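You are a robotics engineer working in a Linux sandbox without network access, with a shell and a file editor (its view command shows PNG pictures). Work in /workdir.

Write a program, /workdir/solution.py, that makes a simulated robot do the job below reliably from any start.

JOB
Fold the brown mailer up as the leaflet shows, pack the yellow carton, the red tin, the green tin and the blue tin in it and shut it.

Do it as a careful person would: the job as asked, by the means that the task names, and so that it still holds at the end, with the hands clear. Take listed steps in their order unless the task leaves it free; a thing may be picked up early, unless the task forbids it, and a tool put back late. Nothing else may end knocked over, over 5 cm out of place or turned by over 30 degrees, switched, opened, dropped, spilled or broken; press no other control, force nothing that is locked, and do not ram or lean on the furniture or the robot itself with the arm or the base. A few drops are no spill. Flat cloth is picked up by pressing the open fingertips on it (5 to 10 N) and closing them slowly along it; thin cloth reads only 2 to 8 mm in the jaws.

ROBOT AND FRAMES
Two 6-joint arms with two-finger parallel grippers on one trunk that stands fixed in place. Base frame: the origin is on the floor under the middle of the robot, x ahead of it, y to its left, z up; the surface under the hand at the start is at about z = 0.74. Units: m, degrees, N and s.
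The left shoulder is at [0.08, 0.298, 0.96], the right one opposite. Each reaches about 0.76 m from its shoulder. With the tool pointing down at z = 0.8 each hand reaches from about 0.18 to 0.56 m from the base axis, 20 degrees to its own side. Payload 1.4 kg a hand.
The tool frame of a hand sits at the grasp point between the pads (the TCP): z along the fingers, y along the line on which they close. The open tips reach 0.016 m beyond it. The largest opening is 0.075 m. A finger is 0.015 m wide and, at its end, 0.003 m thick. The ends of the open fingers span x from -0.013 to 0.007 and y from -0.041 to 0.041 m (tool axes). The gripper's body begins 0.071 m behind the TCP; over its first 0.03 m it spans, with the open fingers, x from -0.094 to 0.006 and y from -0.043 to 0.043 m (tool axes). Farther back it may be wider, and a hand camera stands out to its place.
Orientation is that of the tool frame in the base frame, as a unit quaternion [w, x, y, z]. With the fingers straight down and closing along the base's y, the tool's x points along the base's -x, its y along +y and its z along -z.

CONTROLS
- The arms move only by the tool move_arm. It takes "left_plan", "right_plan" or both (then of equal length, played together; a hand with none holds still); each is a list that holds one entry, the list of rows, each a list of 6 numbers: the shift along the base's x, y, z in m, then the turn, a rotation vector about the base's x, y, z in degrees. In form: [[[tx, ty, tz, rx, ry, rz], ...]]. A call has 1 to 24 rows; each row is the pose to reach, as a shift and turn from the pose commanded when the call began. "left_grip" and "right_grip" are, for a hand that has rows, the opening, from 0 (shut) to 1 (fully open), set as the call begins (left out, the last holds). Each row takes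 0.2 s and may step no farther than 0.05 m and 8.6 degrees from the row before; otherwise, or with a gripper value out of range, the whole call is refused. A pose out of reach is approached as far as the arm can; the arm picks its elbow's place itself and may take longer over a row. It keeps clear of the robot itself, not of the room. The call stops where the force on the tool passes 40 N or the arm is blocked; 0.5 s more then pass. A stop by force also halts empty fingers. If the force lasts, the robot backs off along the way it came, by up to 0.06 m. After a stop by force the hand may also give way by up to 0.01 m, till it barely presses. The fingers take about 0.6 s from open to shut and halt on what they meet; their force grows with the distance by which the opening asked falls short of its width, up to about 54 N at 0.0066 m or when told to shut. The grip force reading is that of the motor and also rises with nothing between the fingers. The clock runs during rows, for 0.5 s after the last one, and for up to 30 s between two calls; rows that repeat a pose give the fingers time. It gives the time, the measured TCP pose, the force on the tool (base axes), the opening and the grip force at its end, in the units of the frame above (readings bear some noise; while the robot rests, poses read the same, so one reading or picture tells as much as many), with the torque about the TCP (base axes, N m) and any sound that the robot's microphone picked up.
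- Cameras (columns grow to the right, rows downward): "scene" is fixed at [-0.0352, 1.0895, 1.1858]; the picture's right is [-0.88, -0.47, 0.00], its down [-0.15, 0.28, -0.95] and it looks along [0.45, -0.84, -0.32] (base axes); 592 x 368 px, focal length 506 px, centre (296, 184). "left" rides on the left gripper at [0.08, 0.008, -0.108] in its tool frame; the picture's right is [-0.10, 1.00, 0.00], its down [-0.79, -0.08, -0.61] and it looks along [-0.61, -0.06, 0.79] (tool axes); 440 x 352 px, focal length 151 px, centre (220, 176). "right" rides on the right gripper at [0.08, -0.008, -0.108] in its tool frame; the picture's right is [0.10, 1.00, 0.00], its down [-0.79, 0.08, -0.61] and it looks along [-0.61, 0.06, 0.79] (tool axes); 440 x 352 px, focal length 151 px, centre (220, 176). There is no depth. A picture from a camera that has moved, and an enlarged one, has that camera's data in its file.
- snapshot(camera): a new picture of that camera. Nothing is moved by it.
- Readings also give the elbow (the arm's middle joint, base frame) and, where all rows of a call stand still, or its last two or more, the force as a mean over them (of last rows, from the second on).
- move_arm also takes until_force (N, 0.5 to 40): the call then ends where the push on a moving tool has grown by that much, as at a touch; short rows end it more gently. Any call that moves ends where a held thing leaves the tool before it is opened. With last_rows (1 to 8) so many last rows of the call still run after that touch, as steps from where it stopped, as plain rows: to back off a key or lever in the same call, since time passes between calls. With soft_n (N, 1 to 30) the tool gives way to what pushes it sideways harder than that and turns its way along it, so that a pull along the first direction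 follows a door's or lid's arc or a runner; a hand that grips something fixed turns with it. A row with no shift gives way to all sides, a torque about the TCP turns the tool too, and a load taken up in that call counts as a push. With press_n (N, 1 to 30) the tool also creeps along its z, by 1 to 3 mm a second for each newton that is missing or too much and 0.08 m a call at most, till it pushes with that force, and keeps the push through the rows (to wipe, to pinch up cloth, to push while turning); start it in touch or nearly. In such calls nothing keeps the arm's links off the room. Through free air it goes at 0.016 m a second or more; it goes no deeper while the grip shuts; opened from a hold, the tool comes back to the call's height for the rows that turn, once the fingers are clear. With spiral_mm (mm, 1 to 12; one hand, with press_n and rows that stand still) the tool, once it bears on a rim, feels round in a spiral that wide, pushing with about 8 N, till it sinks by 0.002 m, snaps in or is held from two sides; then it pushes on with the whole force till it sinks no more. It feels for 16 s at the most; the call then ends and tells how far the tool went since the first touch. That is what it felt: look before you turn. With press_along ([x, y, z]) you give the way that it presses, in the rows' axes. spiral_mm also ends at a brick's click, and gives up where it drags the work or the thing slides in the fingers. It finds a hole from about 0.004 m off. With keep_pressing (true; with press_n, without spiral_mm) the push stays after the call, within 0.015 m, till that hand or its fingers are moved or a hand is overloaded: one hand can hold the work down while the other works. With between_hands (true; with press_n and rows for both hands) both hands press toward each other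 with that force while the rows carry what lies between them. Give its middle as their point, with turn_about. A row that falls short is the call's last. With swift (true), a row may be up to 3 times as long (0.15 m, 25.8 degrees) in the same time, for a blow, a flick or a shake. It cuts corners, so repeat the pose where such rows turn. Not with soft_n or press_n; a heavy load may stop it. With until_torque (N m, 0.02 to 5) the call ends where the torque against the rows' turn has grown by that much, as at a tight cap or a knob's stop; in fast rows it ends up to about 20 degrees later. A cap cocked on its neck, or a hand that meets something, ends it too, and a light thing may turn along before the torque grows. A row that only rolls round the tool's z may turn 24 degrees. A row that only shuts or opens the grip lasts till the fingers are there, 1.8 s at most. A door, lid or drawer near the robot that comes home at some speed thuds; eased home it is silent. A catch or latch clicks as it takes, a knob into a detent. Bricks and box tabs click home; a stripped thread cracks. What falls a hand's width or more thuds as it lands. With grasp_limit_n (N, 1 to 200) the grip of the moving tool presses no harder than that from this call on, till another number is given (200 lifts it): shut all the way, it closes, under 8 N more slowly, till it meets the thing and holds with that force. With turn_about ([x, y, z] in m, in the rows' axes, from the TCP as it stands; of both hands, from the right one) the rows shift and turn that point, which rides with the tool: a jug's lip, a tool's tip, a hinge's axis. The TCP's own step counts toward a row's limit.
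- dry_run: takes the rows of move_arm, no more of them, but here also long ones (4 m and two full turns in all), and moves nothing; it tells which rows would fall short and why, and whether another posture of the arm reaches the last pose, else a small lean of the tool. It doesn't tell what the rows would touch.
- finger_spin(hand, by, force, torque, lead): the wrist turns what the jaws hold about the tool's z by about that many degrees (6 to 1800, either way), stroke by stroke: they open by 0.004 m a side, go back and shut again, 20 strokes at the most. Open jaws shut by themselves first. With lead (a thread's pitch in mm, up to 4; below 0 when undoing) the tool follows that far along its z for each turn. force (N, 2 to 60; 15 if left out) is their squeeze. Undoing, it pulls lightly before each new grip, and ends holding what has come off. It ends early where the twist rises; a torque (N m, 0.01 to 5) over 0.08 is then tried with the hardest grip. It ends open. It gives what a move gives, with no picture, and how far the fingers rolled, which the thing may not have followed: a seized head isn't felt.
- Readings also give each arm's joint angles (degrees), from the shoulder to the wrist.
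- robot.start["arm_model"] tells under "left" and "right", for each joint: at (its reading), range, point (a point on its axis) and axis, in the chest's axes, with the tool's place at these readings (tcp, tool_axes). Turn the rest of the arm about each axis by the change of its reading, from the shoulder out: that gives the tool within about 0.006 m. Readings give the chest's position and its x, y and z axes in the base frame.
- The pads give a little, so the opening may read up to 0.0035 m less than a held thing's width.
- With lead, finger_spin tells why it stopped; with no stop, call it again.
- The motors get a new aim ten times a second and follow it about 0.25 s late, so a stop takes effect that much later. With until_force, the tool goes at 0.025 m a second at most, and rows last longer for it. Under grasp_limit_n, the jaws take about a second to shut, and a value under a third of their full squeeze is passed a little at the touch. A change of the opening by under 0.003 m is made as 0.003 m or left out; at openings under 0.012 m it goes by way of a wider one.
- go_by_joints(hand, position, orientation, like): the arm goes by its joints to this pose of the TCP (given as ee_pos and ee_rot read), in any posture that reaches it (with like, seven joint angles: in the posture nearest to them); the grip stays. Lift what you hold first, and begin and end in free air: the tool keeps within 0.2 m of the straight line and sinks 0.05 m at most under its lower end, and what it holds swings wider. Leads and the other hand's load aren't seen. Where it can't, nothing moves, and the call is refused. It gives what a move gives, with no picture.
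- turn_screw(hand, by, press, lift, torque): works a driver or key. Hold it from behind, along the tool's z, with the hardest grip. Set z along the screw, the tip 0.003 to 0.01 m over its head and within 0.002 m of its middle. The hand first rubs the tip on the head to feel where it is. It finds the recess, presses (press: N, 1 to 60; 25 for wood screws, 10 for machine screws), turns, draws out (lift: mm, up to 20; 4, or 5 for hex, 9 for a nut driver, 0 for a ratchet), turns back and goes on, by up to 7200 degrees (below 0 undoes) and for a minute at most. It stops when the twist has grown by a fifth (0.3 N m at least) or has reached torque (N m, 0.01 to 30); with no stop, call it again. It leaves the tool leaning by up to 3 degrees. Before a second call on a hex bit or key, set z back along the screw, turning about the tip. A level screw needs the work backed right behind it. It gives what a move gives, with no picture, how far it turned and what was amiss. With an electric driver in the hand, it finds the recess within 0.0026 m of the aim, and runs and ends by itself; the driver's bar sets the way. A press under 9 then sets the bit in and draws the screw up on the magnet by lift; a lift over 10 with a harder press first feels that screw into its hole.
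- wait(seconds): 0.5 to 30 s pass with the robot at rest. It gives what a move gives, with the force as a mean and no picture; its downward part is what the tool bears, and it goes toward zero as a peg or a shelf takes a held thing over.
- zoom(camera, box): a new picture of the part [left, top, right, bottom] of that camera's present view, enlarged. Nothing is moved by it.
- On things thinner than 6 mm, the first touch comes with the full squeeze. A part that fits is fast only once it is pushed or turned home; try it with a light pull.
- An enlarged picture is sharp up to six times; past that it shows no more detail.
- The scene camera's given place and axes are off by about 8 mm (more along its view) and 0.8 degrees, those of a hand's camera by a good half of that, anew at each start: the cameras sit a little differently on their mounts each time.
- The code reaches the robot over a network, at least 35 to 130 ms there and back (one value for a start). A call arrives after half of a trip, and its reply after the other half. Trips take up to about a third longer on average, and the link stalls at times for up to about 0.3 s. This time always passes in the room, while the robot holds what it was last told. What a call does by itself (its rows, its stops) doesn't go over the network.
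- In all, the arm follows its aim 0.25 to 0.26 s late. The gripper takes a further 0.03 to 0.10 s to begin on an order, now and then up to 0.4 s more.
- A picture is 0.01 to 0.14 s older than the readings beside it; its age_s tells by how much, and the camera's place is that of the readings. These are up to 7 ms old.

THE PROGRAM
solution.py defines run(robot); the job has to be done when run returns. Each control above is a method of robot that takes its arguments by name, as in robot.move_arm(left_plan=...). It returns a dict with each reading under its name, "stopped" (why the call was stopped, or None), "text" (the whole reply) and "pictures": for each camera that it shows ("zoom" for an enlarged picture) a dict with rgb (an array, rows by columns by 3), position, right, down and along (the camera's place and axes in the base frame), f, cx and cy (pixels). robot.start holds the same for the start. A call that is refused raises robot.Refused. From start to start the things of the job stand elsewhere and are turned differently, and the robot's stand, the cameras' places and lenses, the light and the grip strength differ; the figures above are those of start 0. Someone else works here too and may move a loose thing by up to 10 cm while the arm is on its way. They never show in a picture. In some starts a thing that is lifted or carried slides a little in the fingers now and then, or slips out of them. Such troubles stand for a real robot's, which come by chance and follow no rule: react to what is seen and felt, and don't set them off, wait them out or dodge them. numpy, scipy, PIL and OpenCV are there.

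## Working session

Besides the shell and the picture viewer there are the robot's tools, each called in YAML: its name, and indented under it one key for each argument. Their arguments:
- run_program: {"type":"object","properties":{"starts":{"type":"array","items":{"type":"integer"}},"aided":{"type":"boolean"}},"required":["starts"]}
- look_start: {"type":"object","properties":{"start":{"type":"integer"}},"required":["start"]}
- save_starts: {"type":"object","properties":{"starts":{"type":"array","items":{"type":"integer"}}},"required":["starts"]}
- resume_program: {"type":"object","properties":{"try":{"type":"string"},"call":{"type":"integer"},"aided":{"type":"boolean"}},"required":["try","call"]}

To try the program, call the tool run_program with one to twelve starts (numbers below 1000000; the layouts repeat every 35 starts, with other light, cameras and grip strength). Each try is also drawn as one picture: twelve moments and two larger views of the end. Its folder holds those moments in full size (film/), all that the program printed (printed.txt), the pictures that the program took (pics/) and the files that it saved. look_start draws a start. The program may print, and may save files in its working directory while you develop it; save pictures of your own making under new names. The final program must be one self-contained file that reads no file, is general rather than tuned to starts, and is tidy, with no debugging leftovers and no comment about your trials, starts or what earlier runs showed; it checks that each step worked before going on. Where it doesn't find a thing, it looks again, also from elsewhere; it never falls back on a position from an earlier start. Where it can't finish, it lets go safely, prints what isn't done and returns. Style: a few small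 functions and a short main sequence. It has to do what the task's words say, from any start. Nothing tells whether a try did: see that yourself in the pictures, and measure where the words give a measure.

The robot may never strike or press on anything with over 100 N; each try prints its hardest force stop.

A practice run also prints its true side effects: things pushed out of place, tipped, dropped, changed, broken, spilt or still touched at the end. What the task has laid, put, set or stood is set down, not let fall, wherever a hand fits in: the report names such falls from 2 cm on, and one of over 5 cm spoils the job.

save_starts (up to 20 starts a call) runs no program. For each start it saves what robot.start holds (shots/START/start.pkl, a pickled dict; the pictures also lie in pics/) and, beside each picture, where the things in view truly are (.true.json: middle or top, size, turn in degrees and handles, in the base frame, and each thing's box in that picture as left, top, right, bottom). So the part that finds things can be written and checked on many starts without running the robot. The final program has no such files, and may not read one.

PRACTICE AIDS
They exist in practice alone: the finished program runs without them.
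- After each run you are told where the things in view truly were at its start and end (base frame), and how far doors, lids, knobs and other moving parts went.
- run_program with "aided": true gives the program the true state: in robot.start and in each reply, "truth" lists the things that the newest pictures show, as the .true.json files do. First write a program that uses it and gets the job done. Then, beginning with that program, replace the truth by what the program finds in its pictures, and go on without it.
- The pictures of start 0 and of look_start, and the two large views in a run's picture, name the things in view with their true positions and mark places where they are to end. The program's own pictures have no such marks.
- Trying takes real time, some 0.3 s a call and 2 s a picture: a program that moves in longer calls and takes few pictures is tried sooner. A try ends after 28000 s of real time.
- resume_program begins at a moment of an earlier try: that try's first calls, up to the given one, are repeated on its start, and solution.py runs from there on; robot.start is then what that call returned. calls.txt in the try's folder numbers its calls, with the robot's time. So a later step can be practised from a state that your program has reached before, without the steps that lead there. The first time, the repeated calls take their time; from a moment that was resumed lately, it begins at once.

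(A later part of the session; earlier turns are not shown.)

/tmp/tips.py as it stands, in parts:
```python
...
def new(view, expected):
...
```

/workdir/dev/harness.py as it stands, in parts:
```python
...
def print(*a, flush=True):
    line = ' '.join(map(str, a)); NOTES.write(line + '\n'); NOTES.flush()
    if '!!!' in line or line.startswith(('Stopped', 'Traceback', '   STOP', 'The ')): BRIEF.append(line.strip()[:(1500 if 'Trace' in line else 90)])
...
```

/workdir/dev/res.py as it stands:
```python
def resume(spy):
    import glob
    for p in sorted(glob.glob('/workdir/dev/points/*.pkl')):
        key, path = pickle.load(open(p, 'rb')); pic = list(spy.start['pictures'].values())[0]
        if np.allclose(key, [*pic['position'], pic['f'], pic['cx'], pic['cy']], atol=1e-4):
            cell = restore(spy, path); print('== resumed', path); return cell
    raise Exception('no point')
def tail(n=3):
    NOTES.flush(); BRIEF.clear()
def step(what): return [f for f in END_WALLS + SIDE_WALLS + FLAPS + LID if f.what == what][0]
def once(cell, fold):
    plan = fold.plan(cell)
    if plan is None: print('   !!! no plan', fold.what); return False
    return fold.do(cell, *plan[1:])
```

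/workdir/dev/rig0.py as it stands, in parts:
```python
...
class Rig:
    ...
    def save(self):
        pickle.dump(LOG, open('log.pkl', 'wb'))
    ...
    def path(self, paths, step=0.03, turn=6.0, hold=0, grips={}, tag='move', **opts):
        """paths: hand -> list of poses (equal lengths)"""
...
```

View /tmp/a.png

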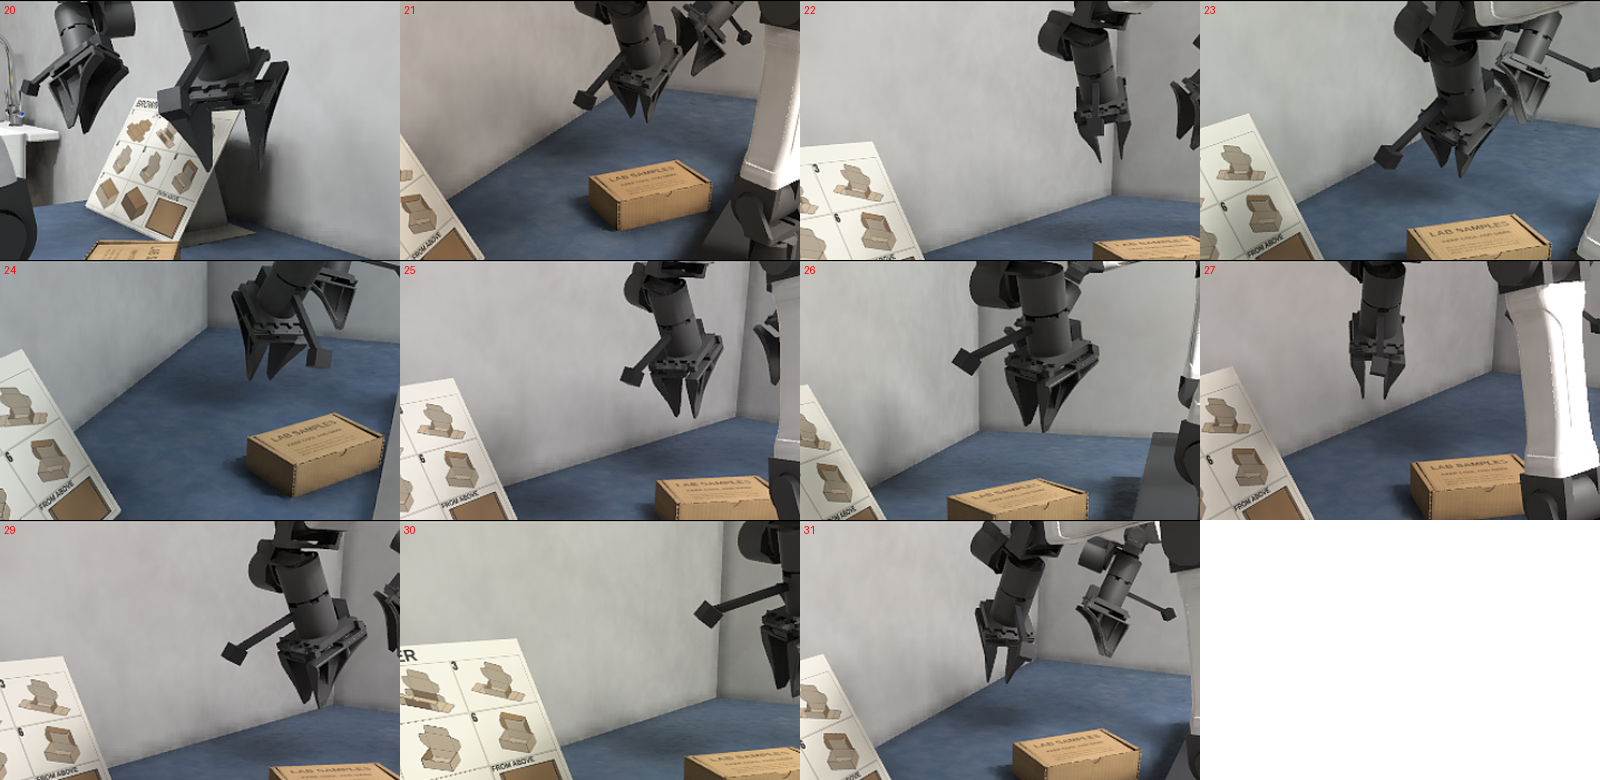

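```bash
cd /workdir; cat src/75_goods.py | sed -n 150,244p; cat > dev/ends.py <<'E'
"""ends.py run : last scene zoom of each try, and the packed view"""
import sys, glob, os, re
from PIL import Image, ImageDraw
run=sys.argv[1]
ds=sorted(glob.glob(f'runs/{run}_start*'), key=lambda d:int(d.split('start')[1]))
if len(sys.argv)>2: ds=[d for d in ds if d.split('start')[1] in sys.argv[2].split(',')]
def pics(d): return sorted(glob.glob(d+'/pics/*.png'), key=lambda f:int(os.path.basename(f).split('_')[0]))
W=Image.new('RGB',(4*400,((len(ds)+3)//4)*280),'white'); V=W.copy()
for i,d in enumerate(ds):
    ps=pics(d)
    im=Image.open(ps[-1]).convert('RGB'); w,h=im.size
    im=im.crop((int(w*.22),int(h*.25),int(w*.78),int(h*.8))).resize((400,280),Image.LANCZOS)
    ImageDraw.Draw(im).text((4,4),d.split('/')[1],fill='red'); W.paste(im,(i%4*400,i//4*280))
    kinds=[os.path.basename(f).split('_')[1][:-4] for f in ps]
    k=len(ps)
    while k>=3 and kinds[k-3:k]==['left','right','zoom']: k-=3
    im=Image.open(ps[k-1]).convert('RGB').resize((400,280),Image.LANCZOS)
    ImageDraw.Draw(im).text((4,4),d.split('/')[1]+' '+os.path.basename(ps[k-1]),fill='red'); V.paste(im,(i%4*400,i//4*280))
W.save('/tmp/a.png'); V.save('/tmp/b.png')
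E
python3 dev/ends.py 102
```

```text
def holds(arm, item):
    return abs(arm.gap - item.size[1] + 0.001) < 0.004


def release(cell, arm, item):
    cell.follow(arm, [arm.aim], grip=item.size[1] + 0.007, rest=3, grasp_limit_n=200)
    arm.load = np.zeros((0, 4))
    cell.follow(arm, [moved(arm.aim, 0.075 * Z)], pace=0.012)


def set_down(cell, put, item):
    """Carry an item to its place for as long as it stays in the jaws, let go, and see where it lies."""
    arm = put.arm
    if holds(arm, item):
        cell.travel(arm, put.tools[0])
    if holds(arm, item):
        lower(cell, arm, moved(put.tools[2], -0.001 * Z))
    spot = np.r_[apply(arm.aim, PAD)[:2], TABLE + 0.016]
    release(cell, arm, item)
    cell.look_at(arm, ring(spot, 0.036), spot + [-0.04, 0, 0.228])
    locate(cell, [item.name], arm)


def back_off(cell):
    """Set down what a hand holds, and take the hands back from whatever they are at."""
    for arm in cell.arms.values():
        if len(arm.load):
            lower(cell, arm, moved(arm.tool, (TABLE + 0.008 - arm.tip[2]) * Z))
            arm.load = np.zeros((0, 4))
        if cell.gaps(arm, arm.q[None])[0] < 0.02:
            withdraw(cell, arm)


def move_item(cell, name, targets, arrived):
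    """Bring an item to one of the targets, till it is seen at a point that counts as arrived."""
    for _ in range(8):
        item = cell.items[name]
        try:
            put = take_item(cell, name, targets)
            if put is None:
                continue
            set_down(cell, put, item)
        except Failed:
            back_off(cell)
            locate(cell, [name])
        if arrived(cell.items[name].place[:3, 3]):
            return
    raise Failed(f'the {name} could not be put in its place')


def clear_away(cell, shapes):
    """Set aside the goods that the mailer would meet as it goes through these shapes. Tells whether there were any."""
    def in_the_way(points, margin):
        room = np.array([shape.clearance(points) for shape in shapes])
        return (room.min(0) < np.minimum(room[0] - 0.004, margin - 0.02)) | (room[-1] < margin)

    names = [name for name, item in cell.items.items() if in_the_way(item.place[:3, 3], 0.08)]
    for name in names:
        spots = np.array([(x, y, TABLE) for x in np.arange(0.26, 0.52, 0.04) for y in np.arange(-0.64, 0.62, 0.04)])
        room = [cell.items[other].distance(spots) for other in cell.items.keys() - {name}] + [shapes[0].clearance(spots), cell.room_at(spots)]
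        spots = spots[cell.borne(spots, 0.05) & (np.min(room, 0) > 0.07) & ~in_the_way(spots, 0.1) & (np.abs(spots[:, 1] + 0.08) > 0.41)]
        costs = 10 * np.linalg.norm(spots - cell.items[name].place[:3, 3], axis=1) + 10 * np.abs(spots[:, 0] - 0.36)
        move_item(cell, name, [(costs[i] - costs.min(), on_table(*spots[i, :2], yaw)) for i in np.argsort(costs)[:4]
                               for yaw in ((0,) if cell.items[name].round else (0, 45, 90, 135))], lambda point: not in_the_way(point, 0.08))
    return bool(names)


def inside(mailer, point):
    return PANELS['base'].beyond(apply(inv(mailer.place), point)) < -0.015


def spots_inside(cell, name):
    """Free places for an item in the box, as near as may be to the one that leaves room for the others."""
    steps, (length, width, _) = np.arange(-40, 41) * 0.003, GOODS[name]
    spots = np.array(sorted(itertools.product(steps, steps, [CARD]), key=np.linalg.norm)) + [*PACKED[name], 0]
    ends = spots + np.array([1, -1])[:, None, None] * (length - width) / 2 * X
    room = [other.distance(apply(cell.mailer.place, ends)) for other in cell.items.values() if other.name != name]
    spots = spots[((np.min(room, 0) > width / 2 + 0.002) & (np.abs(ends) < [0.034, 0.062, 1]).all(-1)).all(0)][:30:6]
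    if not len(spots):
        raise Failed(f'there is no room in the box for the {name}')
    return [(1200 * np.linalg.norm(spot - spots[0]), cell.mailer.place @ pose(spot)) for spot in spots]


def not_packed(cell):
    """The goods that neither hand sees in the box."""
    missing, middle = list(GOODS), cell.mailer.place[:3, 3]
    for arm in sorted(cell.arms.values(), key=lambda arm: np.linalg.norm(arm.tip - middle)):
        if missing:
            cell.park(cell.other(arm))
            cell.look_at(arm, ring(middle, 0.06), middle + [-0.03, 0.03 * arm.side, 0.25])
            view = cell.view(arm)
            found = {name: find_item(view, name) for name in missing}
            missing = [name for name, (item, miss) in found.items() if miss > 0.025 or not inside(cell.mailer, item.place[:3, 3])]
    return missing
```

View /tmp/a.png

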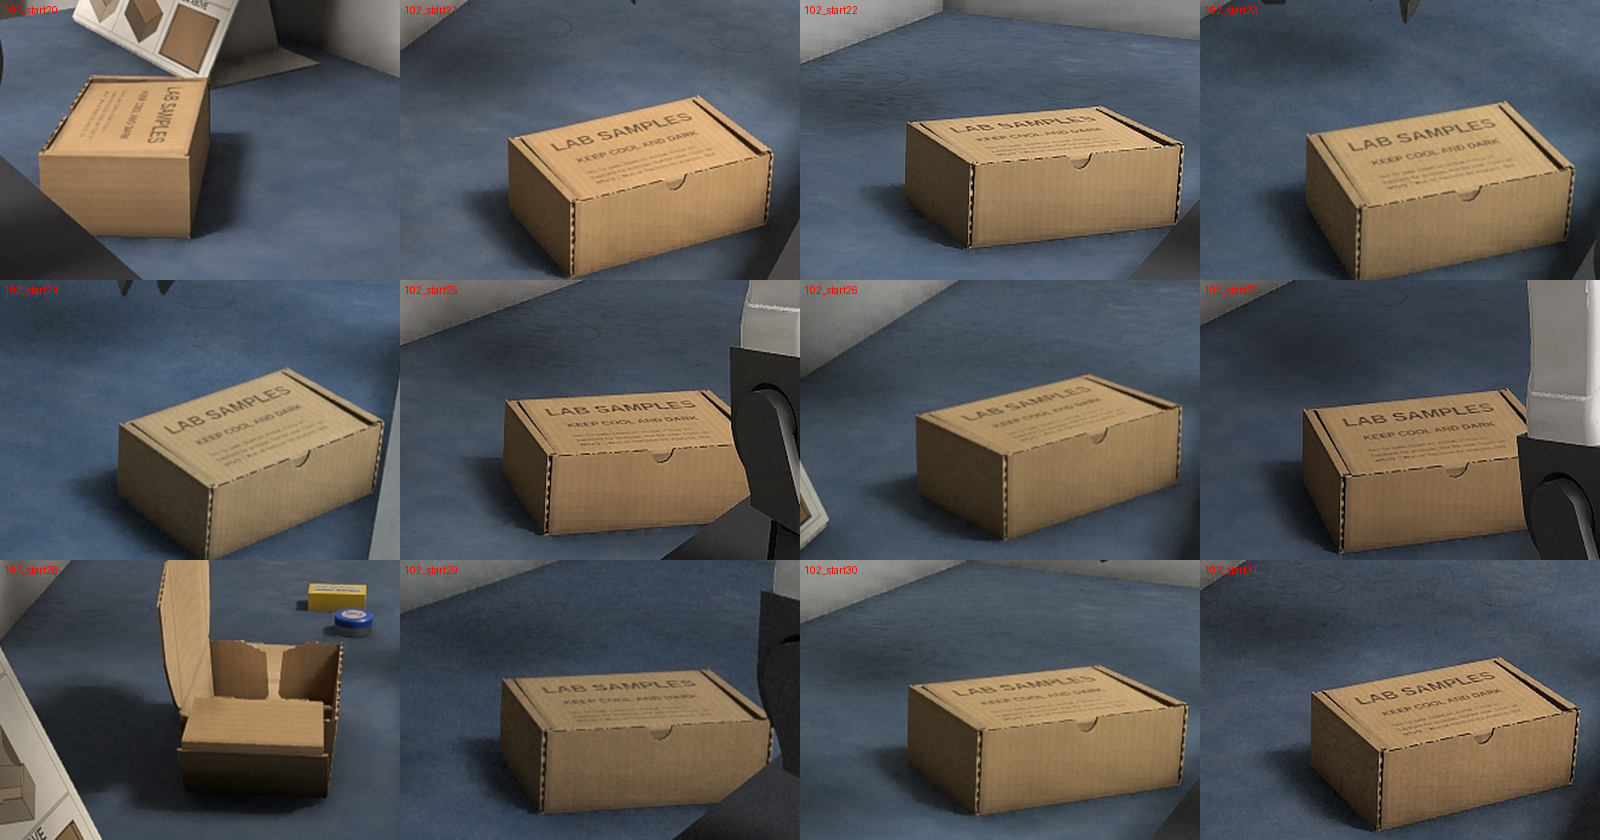

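View /tmp/b.png

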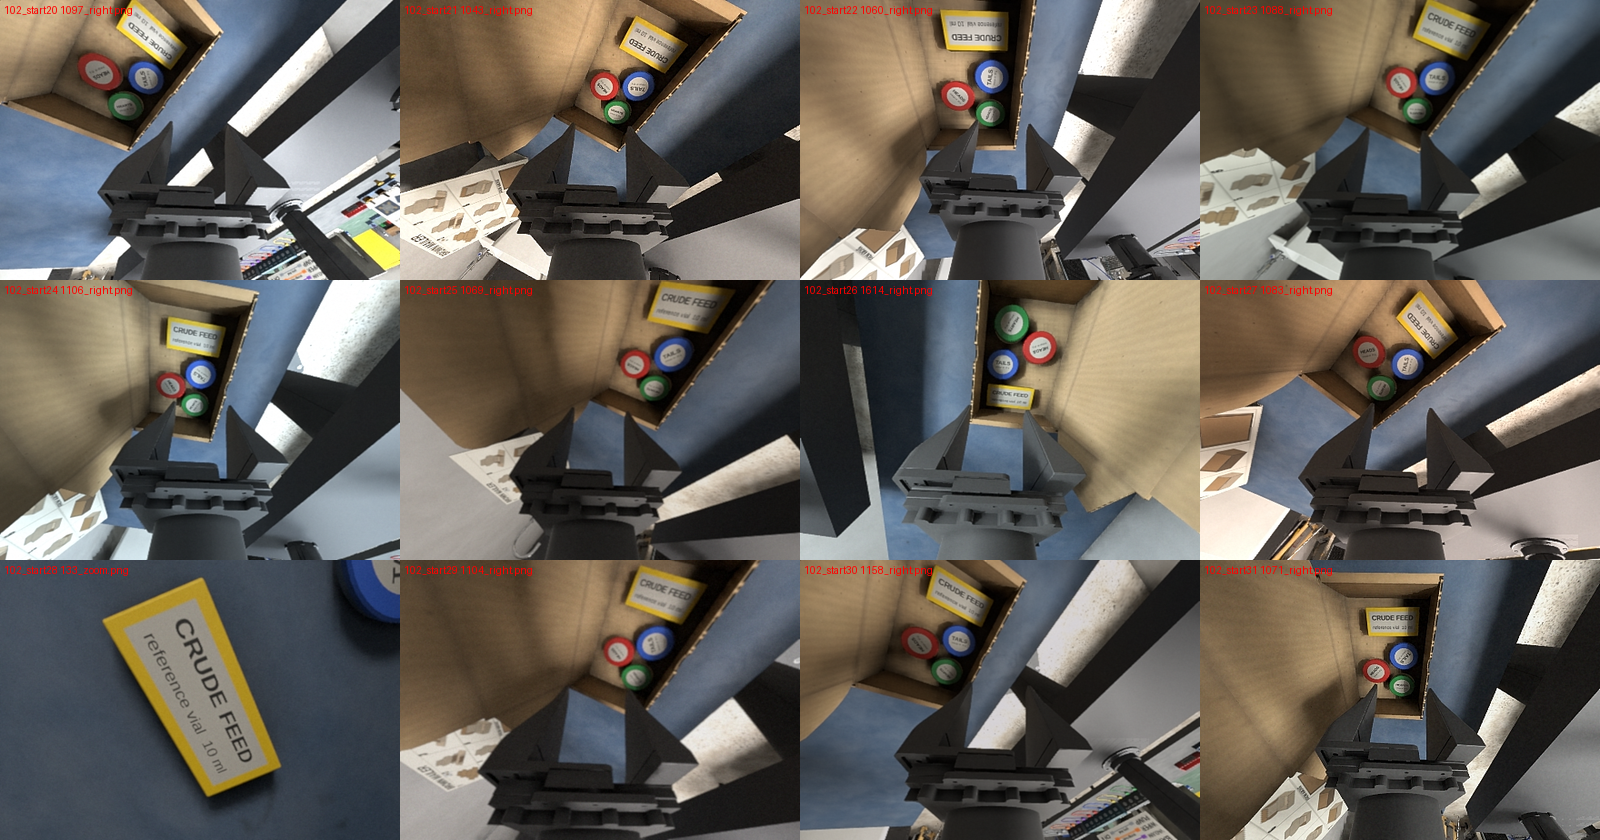

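```bash
cd /workdir; cat > dev/zs.py <<'E'
"""zs.py rundir first last : the scene zooms between these picture numbers"""
import sys, glob, os
from PIL import Image, ImageDraw
d='runs/'+sys.argv[1]; a,b=int(sys.argv[2]),int(sys.argv[3]); kind=sys.argv[4] if len(sys.argv)>4 else 'zoom'
ps=[f for f in sorted(glob.glob(d+f'/pics/*_{kind}.png'), key=lambda f:int(os.path.basename(f).split('_')[0])) if a<=int(os.path.basename(f).split('_')[0])<=b]
c=7; w=228; h=200
W=Image.new('RGB',(c*w,((len(ps)+c-1)//c)*h),'white')
for i,f in enumerate(ps):
    im=Image.open(f).convert('RGB'); x,y=im.size
    if kind=='zoom': im=im.crop((int(x*.27),int(y*.2),int(x*.73),int(y*.82)))
    im=im.resize((w,h),Image.LANCZOS)
    ImageDraw.Draw(im).text((4,4),os.path.basename(f),fill='red'); W.paste(im,(i%c*w,i//c*h))
W.save('/tmp/a.png'); print(len(ps))
E
python3 dev/zs.py 102_start28 640 1300; awk '$1>=690 && $1<=900' runs/102_start28/calls.txt | grep -v "move_arm$" | tr '\n' ';' | cut -c1-3000
```

```text
27
697 1355.6 s wait;702 1368.0 s snapshot;703 1368.2 s snapshot;704 1368.3 s zoom;707 1379.8 s snapshot;708 1380.0 s snapshot;709 1380.1 s zoom;754 1445.9 s snapshot;755 1446.1 s snapshot;756 1446.2 s zoom;759 1460.4 s snapshot;760 1460.5 s snapshot;761 1460.6 s zoom;807 1529.0 s snapshot;808 1529.1 s snapshot;809 1529.3 s zoom;812 1543.0 s snapshot;813 1543.1 s snapshot;814 1543.2 s zoom;863 1615.0 s snapshot;864 1615.2 s snapshot;865 1615.3 s zoom;868 1628.4 s snapshot;869 1628.5 s snapshot;870 1628.7 s zoom;
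```

View /tmp/a.png

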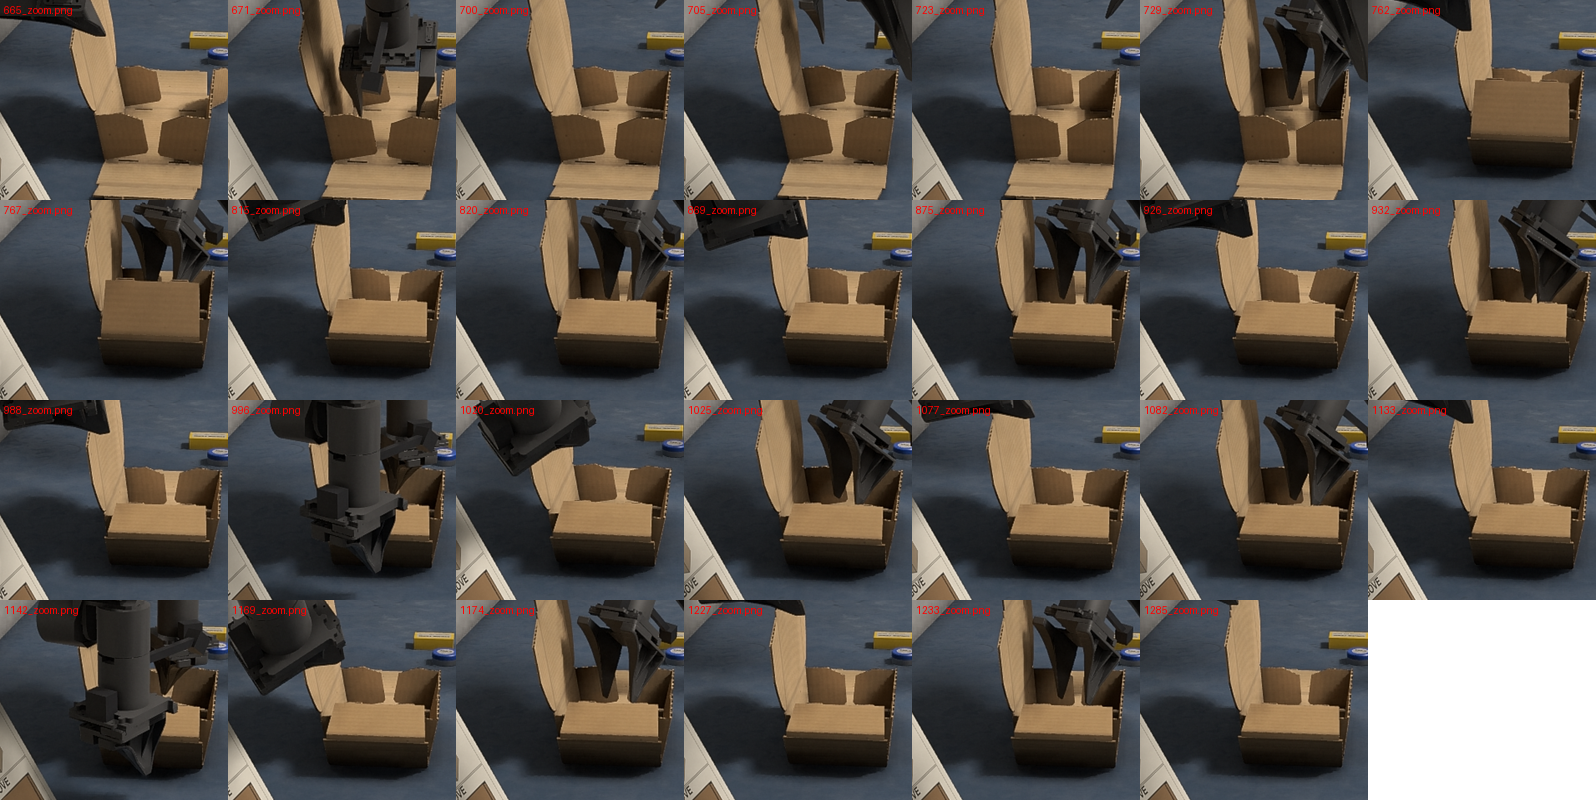

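```bash
cd /workdir; cat dev/mk.sh dev/final.sh; ls src dev; grep -l "does not lie flat" runs/*/notes.txt | tail -20; for r in 085 091 096 101; do for d in runs/${r}_start*; do echo "$d $(grep -c 'does not lie flat' $d/notes.txt) $(grep -c 'roll over the left' $d/notes.txt) $(grep -c 'roll over the right' $d/notes.txt)"; done; done | awk '$2>0 || $3>2 || $4>2'
```

```text
#!/bin/bash
cd /workdir; cat src/[1-8]*.py dev/harness.py dev/res.py $(for e in "$@"; do echo dev/$e.py; done) > solution.py; python3 -m py_compile solution.py
#!/bin/sh
cd /workdir; cat src/[1-8]*.py > solution.py; python3 -m py_compile solution.py
dev:
an.py
ang.py
base.py
brush.py
cast.py
colors.py
colors2.py
crops.py
e1.py
e10.py
e11.py
e12.py
e13.py
e14.py
e15.py
e16.py
e17.py
e18.py
e2.py
e3.py
e4.py
e5.py
e6.py
e7.py
e8.py
e9.py
ed.py
ends.py
feas.py
final.sh
flat.py
foot.py
fr.py
fr2.py
full.py
harness.py
harness_old.py
last.sh
layouts.pkl
layouts.py
lib.py
mk.sh
over.py
p.py
peeky.py
pics.py
pk.py
plan_map.py
point.py
points
pries.py
res.py
rig0.py
rolls.py
sheet.py
show.py
smoke.py
surv.py
t.py
t10.py
t2.py
t3.py
t4.py
t5.py
t6.py
t7.py
t8.py
t9.py
tips.py
tr.py
zs.py

src:
10_geometry.py
20_mailer.py
30_vision.py
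40_arm.py
50_cell.py
60_calibrate.py
70_strokes.py
75_goods.py
80_folding.py
85_closing.py
86_steps.py
88_main.py
runs/085_start14 0 18 0
runs/096_start36 0 3 1
runs/101_start49 0 1 5
```

```bash
cd /workdir; cat dev/harness.py 2>/dev/null || cat src/9*.py; grep -n -A12 "raise the left" runs/101_start49/notes.txt | cut -c1-260 | head -40
```

```text
import pickle, time, traceback, os, sys
np.set_printoptions(precision=1, suppress=True, linewidth=200)
LOG = []
T0 = time.time()
say, NOTES, BRIEF = print, open('notes.txt', 'w'), []
def print(*a, flush=True):
    line = ' '.join(map(str, a)); NOTES.write(line + '\n'); NOTES.flush()
    if '!!!' in line or line.startswith(('Stopped', 'Traceback', '   STOP', 'The ')): BRIEF.append(line.strip()[:(1500 if 'Trace' in line else 90)])
TRUE_NAMES = {'front wall': 'front', 'back wall': 'back', 'lid': 'lid'}
for _s in SIDE:
    TRUE_NAMES.update({_s + ' front ear': _s + ' front ear', _s + ' back ear': _s + ' back ear', _s + ' lid wing': _s + ' wing',
                       _s + ' outer wall': _s + ' outer', _s + ' wall top': _s + ' top', _s + ' inner wall': _s + ' inner'})
def short(n): return ''.join(w[0] for w in n.split()).upper() if ' ' in n else n
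def true_angles(truth):
    return {TRUE_NAMES.get(t['name'][13:], 'tuck'): t['now'] for t in truth or [] if 'now' in t}
def xyyaw(T): return np.array([T[0, 3] * 1000, T[1, 3] * 1000, angle(T[1, 0], T[0, 0])])
def fmt(a, least=1.5): return ' '.join(f'{short(k)}={v:.0f}' for k, v in a.items() if abs(v) > least)
def true_place(truth):
    m = [t for t in truth or [] if t['name'] == 'brown mailer']
    return (np.array([m[0]['centre'][0] * 1000, m[0]['centre'][1] * 1000, (m[0]['yaw'] + 270) % 360 - 180, m[0]['centre'][2] * 1000, m[0]['tilt']])) if m else None
def callers(n=3, skip=2):
    f = sys._getframe(skip); names = []
    while f and len(names) < n:
        if f.f_code.co_name not in ('follow', 'follow_both', 'play', 'call') and not f.f_code.co_name.startswith(('<', '_')): names.append(f.f_code.co_name)
        f = f.f_back
    return '<'.join(names)
class Spy:
    def __init__(self, robot):
        self._r, self.start, self.Refused, self.n, self.cell, self.truth, self.waited = robot, robot.start, robot.Refused, 0, None, None, 0
    def __getattr__(self, name):
        def call(**kw):
            t = time.time(); r = getattr(self._r, name)(**kw); self.n += 1; self.waited += time.time() - t
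            if r.get('pictures'): self.truth = r.get('truth')
            c = self.cell
            for line in r['text'].split('\n'):
                if any(w in line for w in ('click', 'thud', 'crack', 'sound', 'heard')): print('   SOUND', self.n, line, callers())
                if 'out of reach' in line and not r['stopped']: print('   REACH', self.n, line[:170], callers())
            if r['stopped']: print('   STOP', self.n, r['stopped'][:130], callers())
            e = dict(n=self.n, name=name, kw=kw, r={k: v for k, v in r.items() if k not in ('pictures', 'text')})
            if c is not None and r.get('pictures') and c.mailer is not None and c.scene is not None:
                e['pic'] = [{k: v for k, v in p.items() if k != 'rgb'} for p in r['pictures'].values()][0]
                e['cams'] = {h: a.camera for h, a in c.arms.items()} | {'scene': c.scene.camera}
                e['mailer'] = (c.mailer.place, dict(c.mailer.angles)); e['q'] = {h: a.q for h, a in c.arms.items()}
            LOG.append(e)
            return r
        return call
def state_of(cell):
    scene = {k: v for k, v in cell.scene.__dict__.items() if k not in ('rgb', 'warmth', 'tone')}; scene['card'] = scene['card'].astype(np.int8)
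    return dict(arms={h: dict(a.__dict__) for h, a in cell.arms.items()}, n=cell.robot.n, mailer=(cell.mailer.place, cell.mailer.angles),
                scene=scene, tints={k: dict(v.__dict__) for k, v in cell.tints.items()}, items={k: dict(v.__dict__) for k, v in cell.items.items()},
                rest={k: v for k, v in cell.__dict__.items() if k not in ('robot', 'arms', 'scene', 'mailer', 'items', 'tints')})
def mark(cell, name):
    pickle.dump(state_of(cell), open(f'state_{cell.robot.n}.pkl', 'wb')); print(f'== {cell.robot.n} {name}  (real {time.time() - T0:.0f}, waited {cell.robot.waited:.0f})', flush=True)
def restore(spy, path):
    s = pickle.load(open(path, 'rb')); cell = Cell.__new__(Cell); cell.locked, cell.clicks = set(), 0; cell.__dict__.update(s['rest']); cell.robot = spy; spy.n = s['n']
    def make(cls, d):
        o = cls.__new__(cls); o.__dict__.update(d); return o
    cell.arms = {h: make(Arm, d) for h, d in s['arms'].items()}; cell.scene = make(View, s['scene']); cell.mailer = Mailer(*s['mailer'])
    cell.tints = {k: make(Tint, d) for k, d in s['tints'].items()} if 'tints' in s else {k: Tint() for k in ('left', 'right', 'scene')}
    cell.items = {k: make(Item, d) for k, d in s['items'].items()}; spy.cell = cell
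    return cell
def recent_truth(k=3):
    t = {}
    for e in LOG[-k:]:
        if 'pic' in e: t.update({x['name']: x for x in e['r'].get('truth') or []})
    return list(t.values())
def peek(cell, tag, p=None, width=0.42):
    s = cell.scene; p = cell.mailer.place[:3, 3] + [0, 0, 0.05] if p is None else p
    u, v = s.project(p); w = s.f * width / apply(inv(s.camera), p)[2] / 2; h = w * 368 / 592
    u = np.clip(u, w, 592 - w); v = np.clip(v, h, 368 - h)
    cell.robot.zoom(camera='scene', box=[int(u - w), int(v - h), int(u + w), int(v + h)]); t = cell.robot.truth
    print(f'   [{cell.robot.n}] {tag}: {true_place(t)} {fmt(true_angles(t))}')
def wrap(owner, name):
    def deco(f):
        old = getattr(owner, name) if owner else globals()[name]
        def _new(*a, **k): return f(old, *a, **k)
        setattr(owner, name, _new) if owner else globals().__setitem__(name, _new)
    return deco
@wrap(Cell, 'play')
def _(old, self, postures, grip=None, **o):
    try:
        return old(self, postures, grip, **o)
    finally:
        with open('trace.txt', 'a') as t:
            for a in postures:
                tip = apply(inv(self.mailer.place), a.tip) * 1000
                t.write(f'{self.robot.n} {a.name[0]} n{len(postures[a])} tip{tip} miss{offset(a.aim, a.tool)[:3] * 1000} F{a.force} gap {a.gap * 1000:.1f} lead{a.lead} {callers()}\n')
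@wrap(Arm, 'read')
def _(old, self, reply):
    old(self, reply); self.force = np.array(reply[self.name + '_wrist_force'])
@wrap(Cell, '__init__')
def _(old, self, robot):
    old(self, robot); robot.cell = self
SHARE = [0]
@wrap(None, 'table_share')
def _(old, views, m):
    SHARE[0] = old(views, m)
    if SHARE[0] > 0.06: print(f'   poor fit {SHARE[0]:.3f}', xyyaw(m.place), fmt(m.angles))
    return SHARE[0]
@wrap(Cell, 'look')
def _(old, self, changes=()):
    was = {k: i.place for k, i in self.items.items()}
    v = old(self, changes)
    for k, i in self.items.items():
        if i.place is not was[k]: print('   item seen elsewhere', k, xyyaw(was[k]), xyyaw(i.place))
    pass; M = self.mailer; t = recent_truth(); ta = true_angles(t); tp = true_place(t)
    ang = ' '.join(f'{short(k)}={a:.0f}' + (f'({ta[k]:.0f})' if k in ta else '') for k, a in M.angles.items()
                   if (k in (changes or {}) or k in ta and abs(a - ta[k]) > 3.5 or not ta and changes and k in self.loose))
    print(f'   [{self.robot.n}] {callers(2)} {xyyaw(M.place)} err {None if tp is None else xyyaw(M.place) - tp[:3]} n{getattr(M, "agree", 0)} s{SHARE[0]:.3f} {ang}')
    return v
@wrap(Fold, 'do')
def _(old, self, cell, s, h):
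    mark(cell, f'{self.what} {s.arm.name} {s.score:.0f}' + (f'/{h.score:.0f}' if h else ''))
    ok = old(self, cell, s, h)
    if not ok or isinstance(self, Latch) and cell.clicks < 2: print('   !!! NOT DONE', self.what, cell.robot.n)
    return ok
@wrap(None, 'withdraw')
def _(old, cell, arm):
    print('   !!! withdraw', arm.name, repr(sys.exc_info()[1])); return old(cell, arm)
@wrap(None, 'bring')
def _(old, cell, goal):
    mark(cell, f'bring {xyyaw(goal)}'); return old(cell, goal)
@wrap(None, 'rehearse')
def _(old, cell, folds, place):
    n = old(cell, folds, place)
    if n < len(folds): print('   rehearsal', xyyaw(place), 'fails at', folds[n].what)
    return n
@wrap(None, 'move_item')
def _(old, cell, name, targets, arrived):
    mark(cell, f'move {name} {xyyaw(cell.items[name].place)} -> {xyyaw(targets[0][1]) if targets else None}'); return old(cell, name, targets, arrived)
@wrap(None, 'back_off')
def _(old, cell):
    print('   !!! back_off', cell.robot.n, repr(sys.exc_info()[1])); return old(cell)
@wrap(None, 'not_packed')
def _(old, cell):
    m = old(cell); print('   !!! not packed' if m else '   all packed', m); return m
@wrap(None, 'plan_move')
def _(old, cell, name, targets):
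    take, put = old(cell, name, targets); print(*((f'   plan {take.arm.name} {take.score:.0f} {put.score:.0f}', take.tools[0][:3, 2], put.tools[0][:3, 2]) if take else ['   !!! no plan'])); return take, put
@wrap(None, 'locate')
def _(old, cell, names, first=None):
    n = cell.robot.n; old(cell, names, first); t = {x['name']: x for x in recent_truth(cell.robot.n - n)}
    print(f'   [{cell.robot.n}] located', *[f'{k} {xyyaw(cell.items[k].place)}' + (f' err {(cell.items[k].place[:2, 3] - t[k]["centre"][:2]) * 1000} z {t[k]["centre"][2]:.3f} tilt {t[k].get("tilt")}' if k in t else '') for k in names])
@wrap(None, 'lower')
def _(old, cell, arm, tool):
    ok = old(cell, arm, tool)
    if not ok: print('   !!! lower failed', cell.robot.n, offset(arm.tool, tool)[:3] * 1000)
    return ok
@wrap(None, 'learn_arms')
def _(old, cell):
    ok = old(cell); print('   learnt', len(ok), cell.robot.n, xyyaw(cell.mailer.place), *[f'\n     {a.errors} {(a.eye - a.mount)[:3, 3] * 1000}' for a in cell.arms.values()]); return ok
@wrap(None, 'eye_by_fingertips')
def _(old, cell, arm):
    e = old(cell, arm); print('   eye', arm.name, cell.robot.n, None if e is None else (e - arm.mount[:3, 3]) * 1000); return e
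@wrap(None, 'calibrate')
def _(old, cell):
    old(cell); mark(cell, f'calibrated leaflet {xyyaw(cell.leaflet)} table {np.array(cell.table) * 1000}')
main = run
def run(robot):
    spy = Spy(robot)
    try:
        experiment(spy)
    except Exception:
        print(traceback.format_exc(limit=-6))
    finally:
        print(f'== end {spy.n} real {time.time() - T0:.0f} waited {spy.waited:.0f} cpu {time.process_time():.0f}')
        say(*BRIEF[-8:], f'end {spy.n} real {time.time() - T0:.0f} cpu {time.process_time():.0f}', sep='\n')
        pickle.dump(LOG, open('log.pkl', 'wb'))
65:   rehearsal [390. -70.   1.] fails at raise the left side
66:   rehearsal [ 390. -110.    1.] fails at raise the left side
67:   rehearsal [390. -30.   1.] fails at raise the left side
68:   rehearsal [ 390. -150.    1.] fails at raise the left side
69:   rehearsal [390.  10.   1.] fails at raise the left side
70:   rehearsal [375. -70.   1.] fails at raise the left side
71:   rehearsal [ 390. -190.    1.] fails at raise the left side
72:   rehearsal [390. -70.   8.] fails at raise the left side
73:   rehearsal [390.  50.   1.] fails at raise the left side
74-== 476 bring [390. -70.   1.]  (real 1244, waited 509)
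75-   [484] approach<drag [383.9 -99.4 -45.1] err [-4.1 -2.4 -0.1] n439 s0.002 
76-   [511] inspect<bring [388.4 -75.2  -3.8] err [-4.6 -1.2  0.2] n829 s0.002 
77-   [518] approach<drag [388.5 -75.   -3.6] err [-4.5 -1.   0.4] n532 s0.001 
78-   [543] inspect<bring [392.6 -73.3  -0.6] err [-4.4 -1.3 -0.6] n846 s0.002 
79-== 543 pry up the left inner left 7  (real 1339, waited 592)
80-   [548] approach<pry_up [392.9 -72.7  -0.4] err [-4.1 -0.7 -0.4] n524 s0.004 
81-   [569] inspect<do [392.7 -72.4  -0.5] err [-4.3 -1.4 -0.5] n803 s0.003 LW=-0(0) LI=11(15) RW=-1(-2)
82-== 569 pry up the right inner right 7  (real 1371, waited 621)
83-   [574] approach<pry_up [392.9 -71.4  -0.5] err [-4.1 -0.4 -0.5] n451 s0.006 
84-   [596] inspect<do [392.  -76.7  -0.5] err [-5.  -0.7 -0.5] n809 s0.003 LW=-1(0) LI=11(15) RW=-2(-2) RI=19(17)
85-== 596 turn in the left back ear left 6/8  (real 1407, waited 647)
--
100:== 766 raise the left side left 3/-0  (real 1670, waited 847)
101-   [771] approach<take [390.5 -76.6  -0.5] err [-4.5 -0.6 -0.5] n474 s0.001 
102-   [805] inspect<do [389.7 -78.   -0.6] err [-4.3 -1.  -0.6] n831 s0.004 LW=-0(0) LO=48(48) LT=48(51) LI=25(21) RW=-2(-2)
103-== 805 roll over the left side left -1/2  (real 1723, waited 890)
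104-   [811] approach<take [389.8 -77.9  -0.5] err [-4.2 -0.9 -0.5] n387 s0.001 
105-   SOUND 844 heard: click, click press_down<roll_side<do
106-   [862] inspect<do [382.6 -81.7  -1.2] err [-4.4 -2.7 -0.2] n928 s0.004 front=85 back=88 LFE=90 LBE=90(90) LW=-0(0) LO=90(90) LT=90(94) LI=90 RW=-2(-2)
107-== 862 turn in the right back ear right 9/5  (real 1796, waited 956)
108-   [868] approach<take [382.3 -78.2  -1.4] err [-4.7  0.8 -0.4] n552 s0.005 LT=90(94) LI=90(86)
109-   [895] inspect<do [382.3 -79.8  -1.2] err [-4.7 -0.8 -0.2] n841 s0.006 LW=-1(0) LT=90(94) LI=90(86) RBE=90 RW=-3(-2)
110-== 895 turn in the right front ear right 8/6  (real 1845, waited 999)
111-   [900] approach<take [382.3 -78.   -1.3] err [-4.7  1.  -0.3] n673 s0.004 LT=90(94) LI=90(86) RBE=81(89)
112-   [926] inspect<do [381.6 -80.8  -1.2] err [-4.4 -1.8 -0.2] n874 s0.006 LW=-3(0) LT=90(94) LI=90(86) RFE=92 RBE=82(89) RW=-3(-2)
```

```bash
cd /workdir; sed -n '113,135p' runs/101_start49/notes.txt | cut -c1-220; grep -n -B3 -A14 "roll over the left side left" runs/096_start36/notes.txt | cut -c1-220 | head -30; cat dev/rolls.py | head -40; cat dev/res.py dev/full.py
```

```text
== 926 raise the right side right 6/2  (real 1893, waited 1038)
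   [931] approach<take [381.8 -78.   -1.3] err [-4.2  1.  -0.3] n674 s0.005 LT=90(94) LI=90(86) RBE=78(89)
   [965] inspect<do [381.7 -79.   -1.4] err [-4.3  0.  -0.4] n829 s0.004 LW=-1(0) LI=90(86) RW=-3(-2) RO=49 RT=49(55) RI=24(18)
== 965 roll over the right side right -1/4  (real 1945, waited 1084)
   [970] approach<take [381.9 -80.1  -1.5] err [-4.1 -1.1 -0.5] n572 s0.003 LI=90(86)
   [978] take<do [384.  -80.5  -1.6] err [-5.  -0.5 -0.6] n499 s0.002 LI=90(86)
   [1024] inspect<do [384.8 -80.5  -1.7] err [-4.2  0.5 -0.7] n964 s0.004 LW=-2(0) LI=90(86) RFE=90 RBE=90 RW=-4(-2) RO=92 RT=75(70) RI=90
   !!! NOT DONE roll over the right side 1024
== 1024 roll over the right side right -3/4  (real 2039, waited 1175)
   [1029] approach<take [384.4 -80.2  -1.8] err [-4.6  0.8 -0.8] n770 s0.002 LI=90(86)
   [1037] take<do [385.2 -80.4  -1.8] err [-4.8  0.6 -0.8] n585 s0.002 LI=90(86)
   [1083] inspect<do [385.7 -81.2  -1.9] err [-4.3 -1.2 -0.9] n958 s0.003 LW=-1(0) RFE=90(90) RBE=90(90) RW=-3(-2) RO=92(90) RT=75(70) RI=90(109)
   !!! NOT DONE roll over the right side 1083
== 1083 roll over the right side right -1/3  (real 2118, waited 1249)
   [1088] approach<take [385.5 -79.8  -1.9] err [-4.5  0.2 -0.9] n790 s0.002 LI=90(86)
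   [1096] take<do [386.  -80.   -2.1] err [-5.   1.  -1.1] n585 s0.003 LI=90(86)
   SOUND 1111 heard: click, click squeeze_side<roll_side<do
   [1139] inspect<do [386.5 -81.3  -2.2] err [-4.5 -0.3 -0.2] n936 s0.003 LW=0(0) LI=90(86) RFE=90 RBE=90 RW=-3(-2) RO=93(90) RT=75(94) RI=90
== 1139 move yellow carton [ 382.4 -519.4   45.6] -> [ 376.3 -138.9   -2.2]  (real 2186, waited 1315)
   plan right 12 8 [ 0.3  0.3 -0.9] [ 0.4 -0.2 -0.9]
   [1144] located yellow carton [ 383.6 -516.7   45.2] err [-4.4 -0.7] z 0.751 tilt 0
   [1164] located yellow carton [ 371.9 -137.4   -2.4] err [-6.1 -1.4] z 0.754 tilt 0
== 1164 move red tin [311.  362.3   1.2] -> [407.5 -57.1  -2.2]  (real 2210, waited 1338)
75-== 682 raise the left side left 4/2  (real 1071, waited 632)
76-   [687] approach<take [393.8 -72.3   0.7] err [-3.2  2.7  0.7] n498 s0.001 LBE=82(88)
77-   [720] inspect<do [395.4 -73.4   0.7] err [-2.6  1.6  0.7] n791 s0.003 LBE=82(88) LW=-1(0) LO=48(49) LT=45(44) LI=20(22) RW=-2(-3)
78:== 720 roll over the left side left -1/1  (real 1120, waited 669)
79-   [726] approach<take [395.4 -72.4   0.8] err [-2.6  2.6  0.8] n350 s0.001 LBE=82(88)
80-   [773] inspect<do [394.3 -73.3   0.6] err [-2.7  1.7  0.6] n845 s0.003 front=82 back=87 LFE=90 LBE=90(90) LW=-1(0) LO=88(90) LT=80(69) LI=90 RFE=87(82) RW=-3(-3)
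81-   !!! NOT DONE roll over the left side 773
82:== 773 roll over the left side left -3/5  (real 1168, waited 712)
83-   [779] approach<take [393.9 -73.8   0.6] err [-3.1  1.2  0.6] n393 s0.002 LT=80(69) LI=90(109) RFE=88(82)
84-   SOUND 801 heard: click, click squeeze_side<roll_side<do
85-   [824] inspect<do [389.5 -73.9  -0.3] err [-2.5  1.1 -0.3] n898 s0.003 front=85 back=87 LFE=90(90) LBE=90(90) LW=0(0) LO=89(90) LT=90(90) LI=90(89) RFE=89(82) RW=-2(-2)
86-== 824 turn in the right back ear right 8/7  (real 1217, waited 758)
87-   [829] approach<take [389.7 -74.   -0.5] err [-2.3  1.  -0.5] n535 s0.001 RFE=88(82)
88-   [854] inspect<do [388.9 -73.9  -0.3] err [-3.1  1.1 -0.3] n863 s0.002 LW=-1(0) RBE=90 RW=-4(-2)
89-== 854 turn in the right front ear right 8/6  (real 1250, waited 788)
90-   [860] approach<take [389.4 -74.2  -0.2] err [-2.6  0.8 -0.2] n522 s0.003 RFE=87(82)
91-   [888] inspect<do [389.  -73.4  -0.2] err [-3.   2.6 -0.2] n823 s0.002 LW=-1(0) RFE=90 RW=-4(-2)
92-== 888 raise the right side right 7/6  (real 1286, waited 820)
93-   [894] approach<take [388.8 -73.5  -0.2] err [-3.2  2.5 -0.2] n560 s0.007 
94-   [925] inspect<do [388.5 -72.5  -0.3] err [-3.5  2.5 -0.3] n783 s0.003 LW=-2(0) RW=-5(-2) RO=49 RT=49(53) RI=24(20)
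95-== 925 roll over the right side right -1/4  (real 1330, waited 861)
96-   [930] approach<take [388.3 -73.9  -0.4] err [-3.7  1.1 -0.4] n543 s0.002 LW=-3(0)
import sys,re,glob
for d in sorted(sum([glob.glob(f'/workdir/runs/{r}*') for r in sys.argv[2:]],[])):
    L=open(d+'/notes.txt').read().split('\n'); T={int(l.split()[0]):l for l in open(d+'/trace.txt')}; blocks=[]
    for l in L:
        if l.startswith('=='): blocks.append([l])
        elif blocks: blocks[-1].append(l)
    k=0
    for b in blocks:
        if re.search('raise the|roll over|draw the',b[0]):
            k+=1
            if k>int(sys.argv[1]): break
            S='L' if 'left side' in b[0] else 'R'; g=lambda l,n:(re.findall(r'\b'+n+r'=(-?\d+)',l) or ['?'])[0]; out=[]
            for l in b[1:]:
                if 'earpress' in l: out.append(f"EP[f{g(l,'front')} b{g(l,'back')}]")
                elif 'peek' in l: out.append(f"{g(l,S+'O')}/{g(l,S+'T')}/{g(l,S+'I')}")
                elif 'click' in l: out.append('CLICK'+l.split()[1])
                elif 'STOP' in l: out.append('STOP')
                elif 'NOT DONE' in l: out.append('FAIL')
            pk=[l for l in b if 'peek' in l and 'earpress' not in l]
            if pk: out.append('f'+','.join(g(l,'front') for l in pk[-2:])+' b'+','.join(g(l,'back') for l in pk[-2:])+f" e{g(pk[-1],S+'FE')},{g(pk[-1],S+'BE')}")
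            if 'roll' in b[0] and pk:
                n=int(re.findall(r'\[(\d+)\]',pk[-1])[0]); out.append('gap '+','.join(re.findall(r'gap (\S+)',T.get(n+i,'gap ?'))[0] for i in (1,2)))
            print(d.split('/')[-1][:12].replace('start',''),b[0].split()[1],b[0].split()[2][:4],S,*(out[3:] if 'rais' in b[0] else out))
def resume(spy):
    import glob
    for p in sorted(glob.glob('/workdir/dev/points/*.pkl')):
        key, path = pickle.load(open(p, 'rb')); pic = list(spy.start['pictures'].values())[0]
        if np.allclose(key, [*pic['position'], pic['f'], pic['cx'], pic['cy']], atol=1e-4):
            cell = restore(spy, path); print('== resumed', path); return cell
    raise Exception('no point')
def tail(n=3):
    NOTES.flush(); BRIEF.clear()
def step(what): return [f for f in END_WALLS + SIDE_WALLS + FLAPS + LID if f.what == what][0]
def once(cell, fold):
    plan = fold.plan(cell)
    if plan is None: print('   !!! no plan', fold.what); return False
    return fold.do(cell, *plan[1:])
def experiment(spy):
    main(spy)
```

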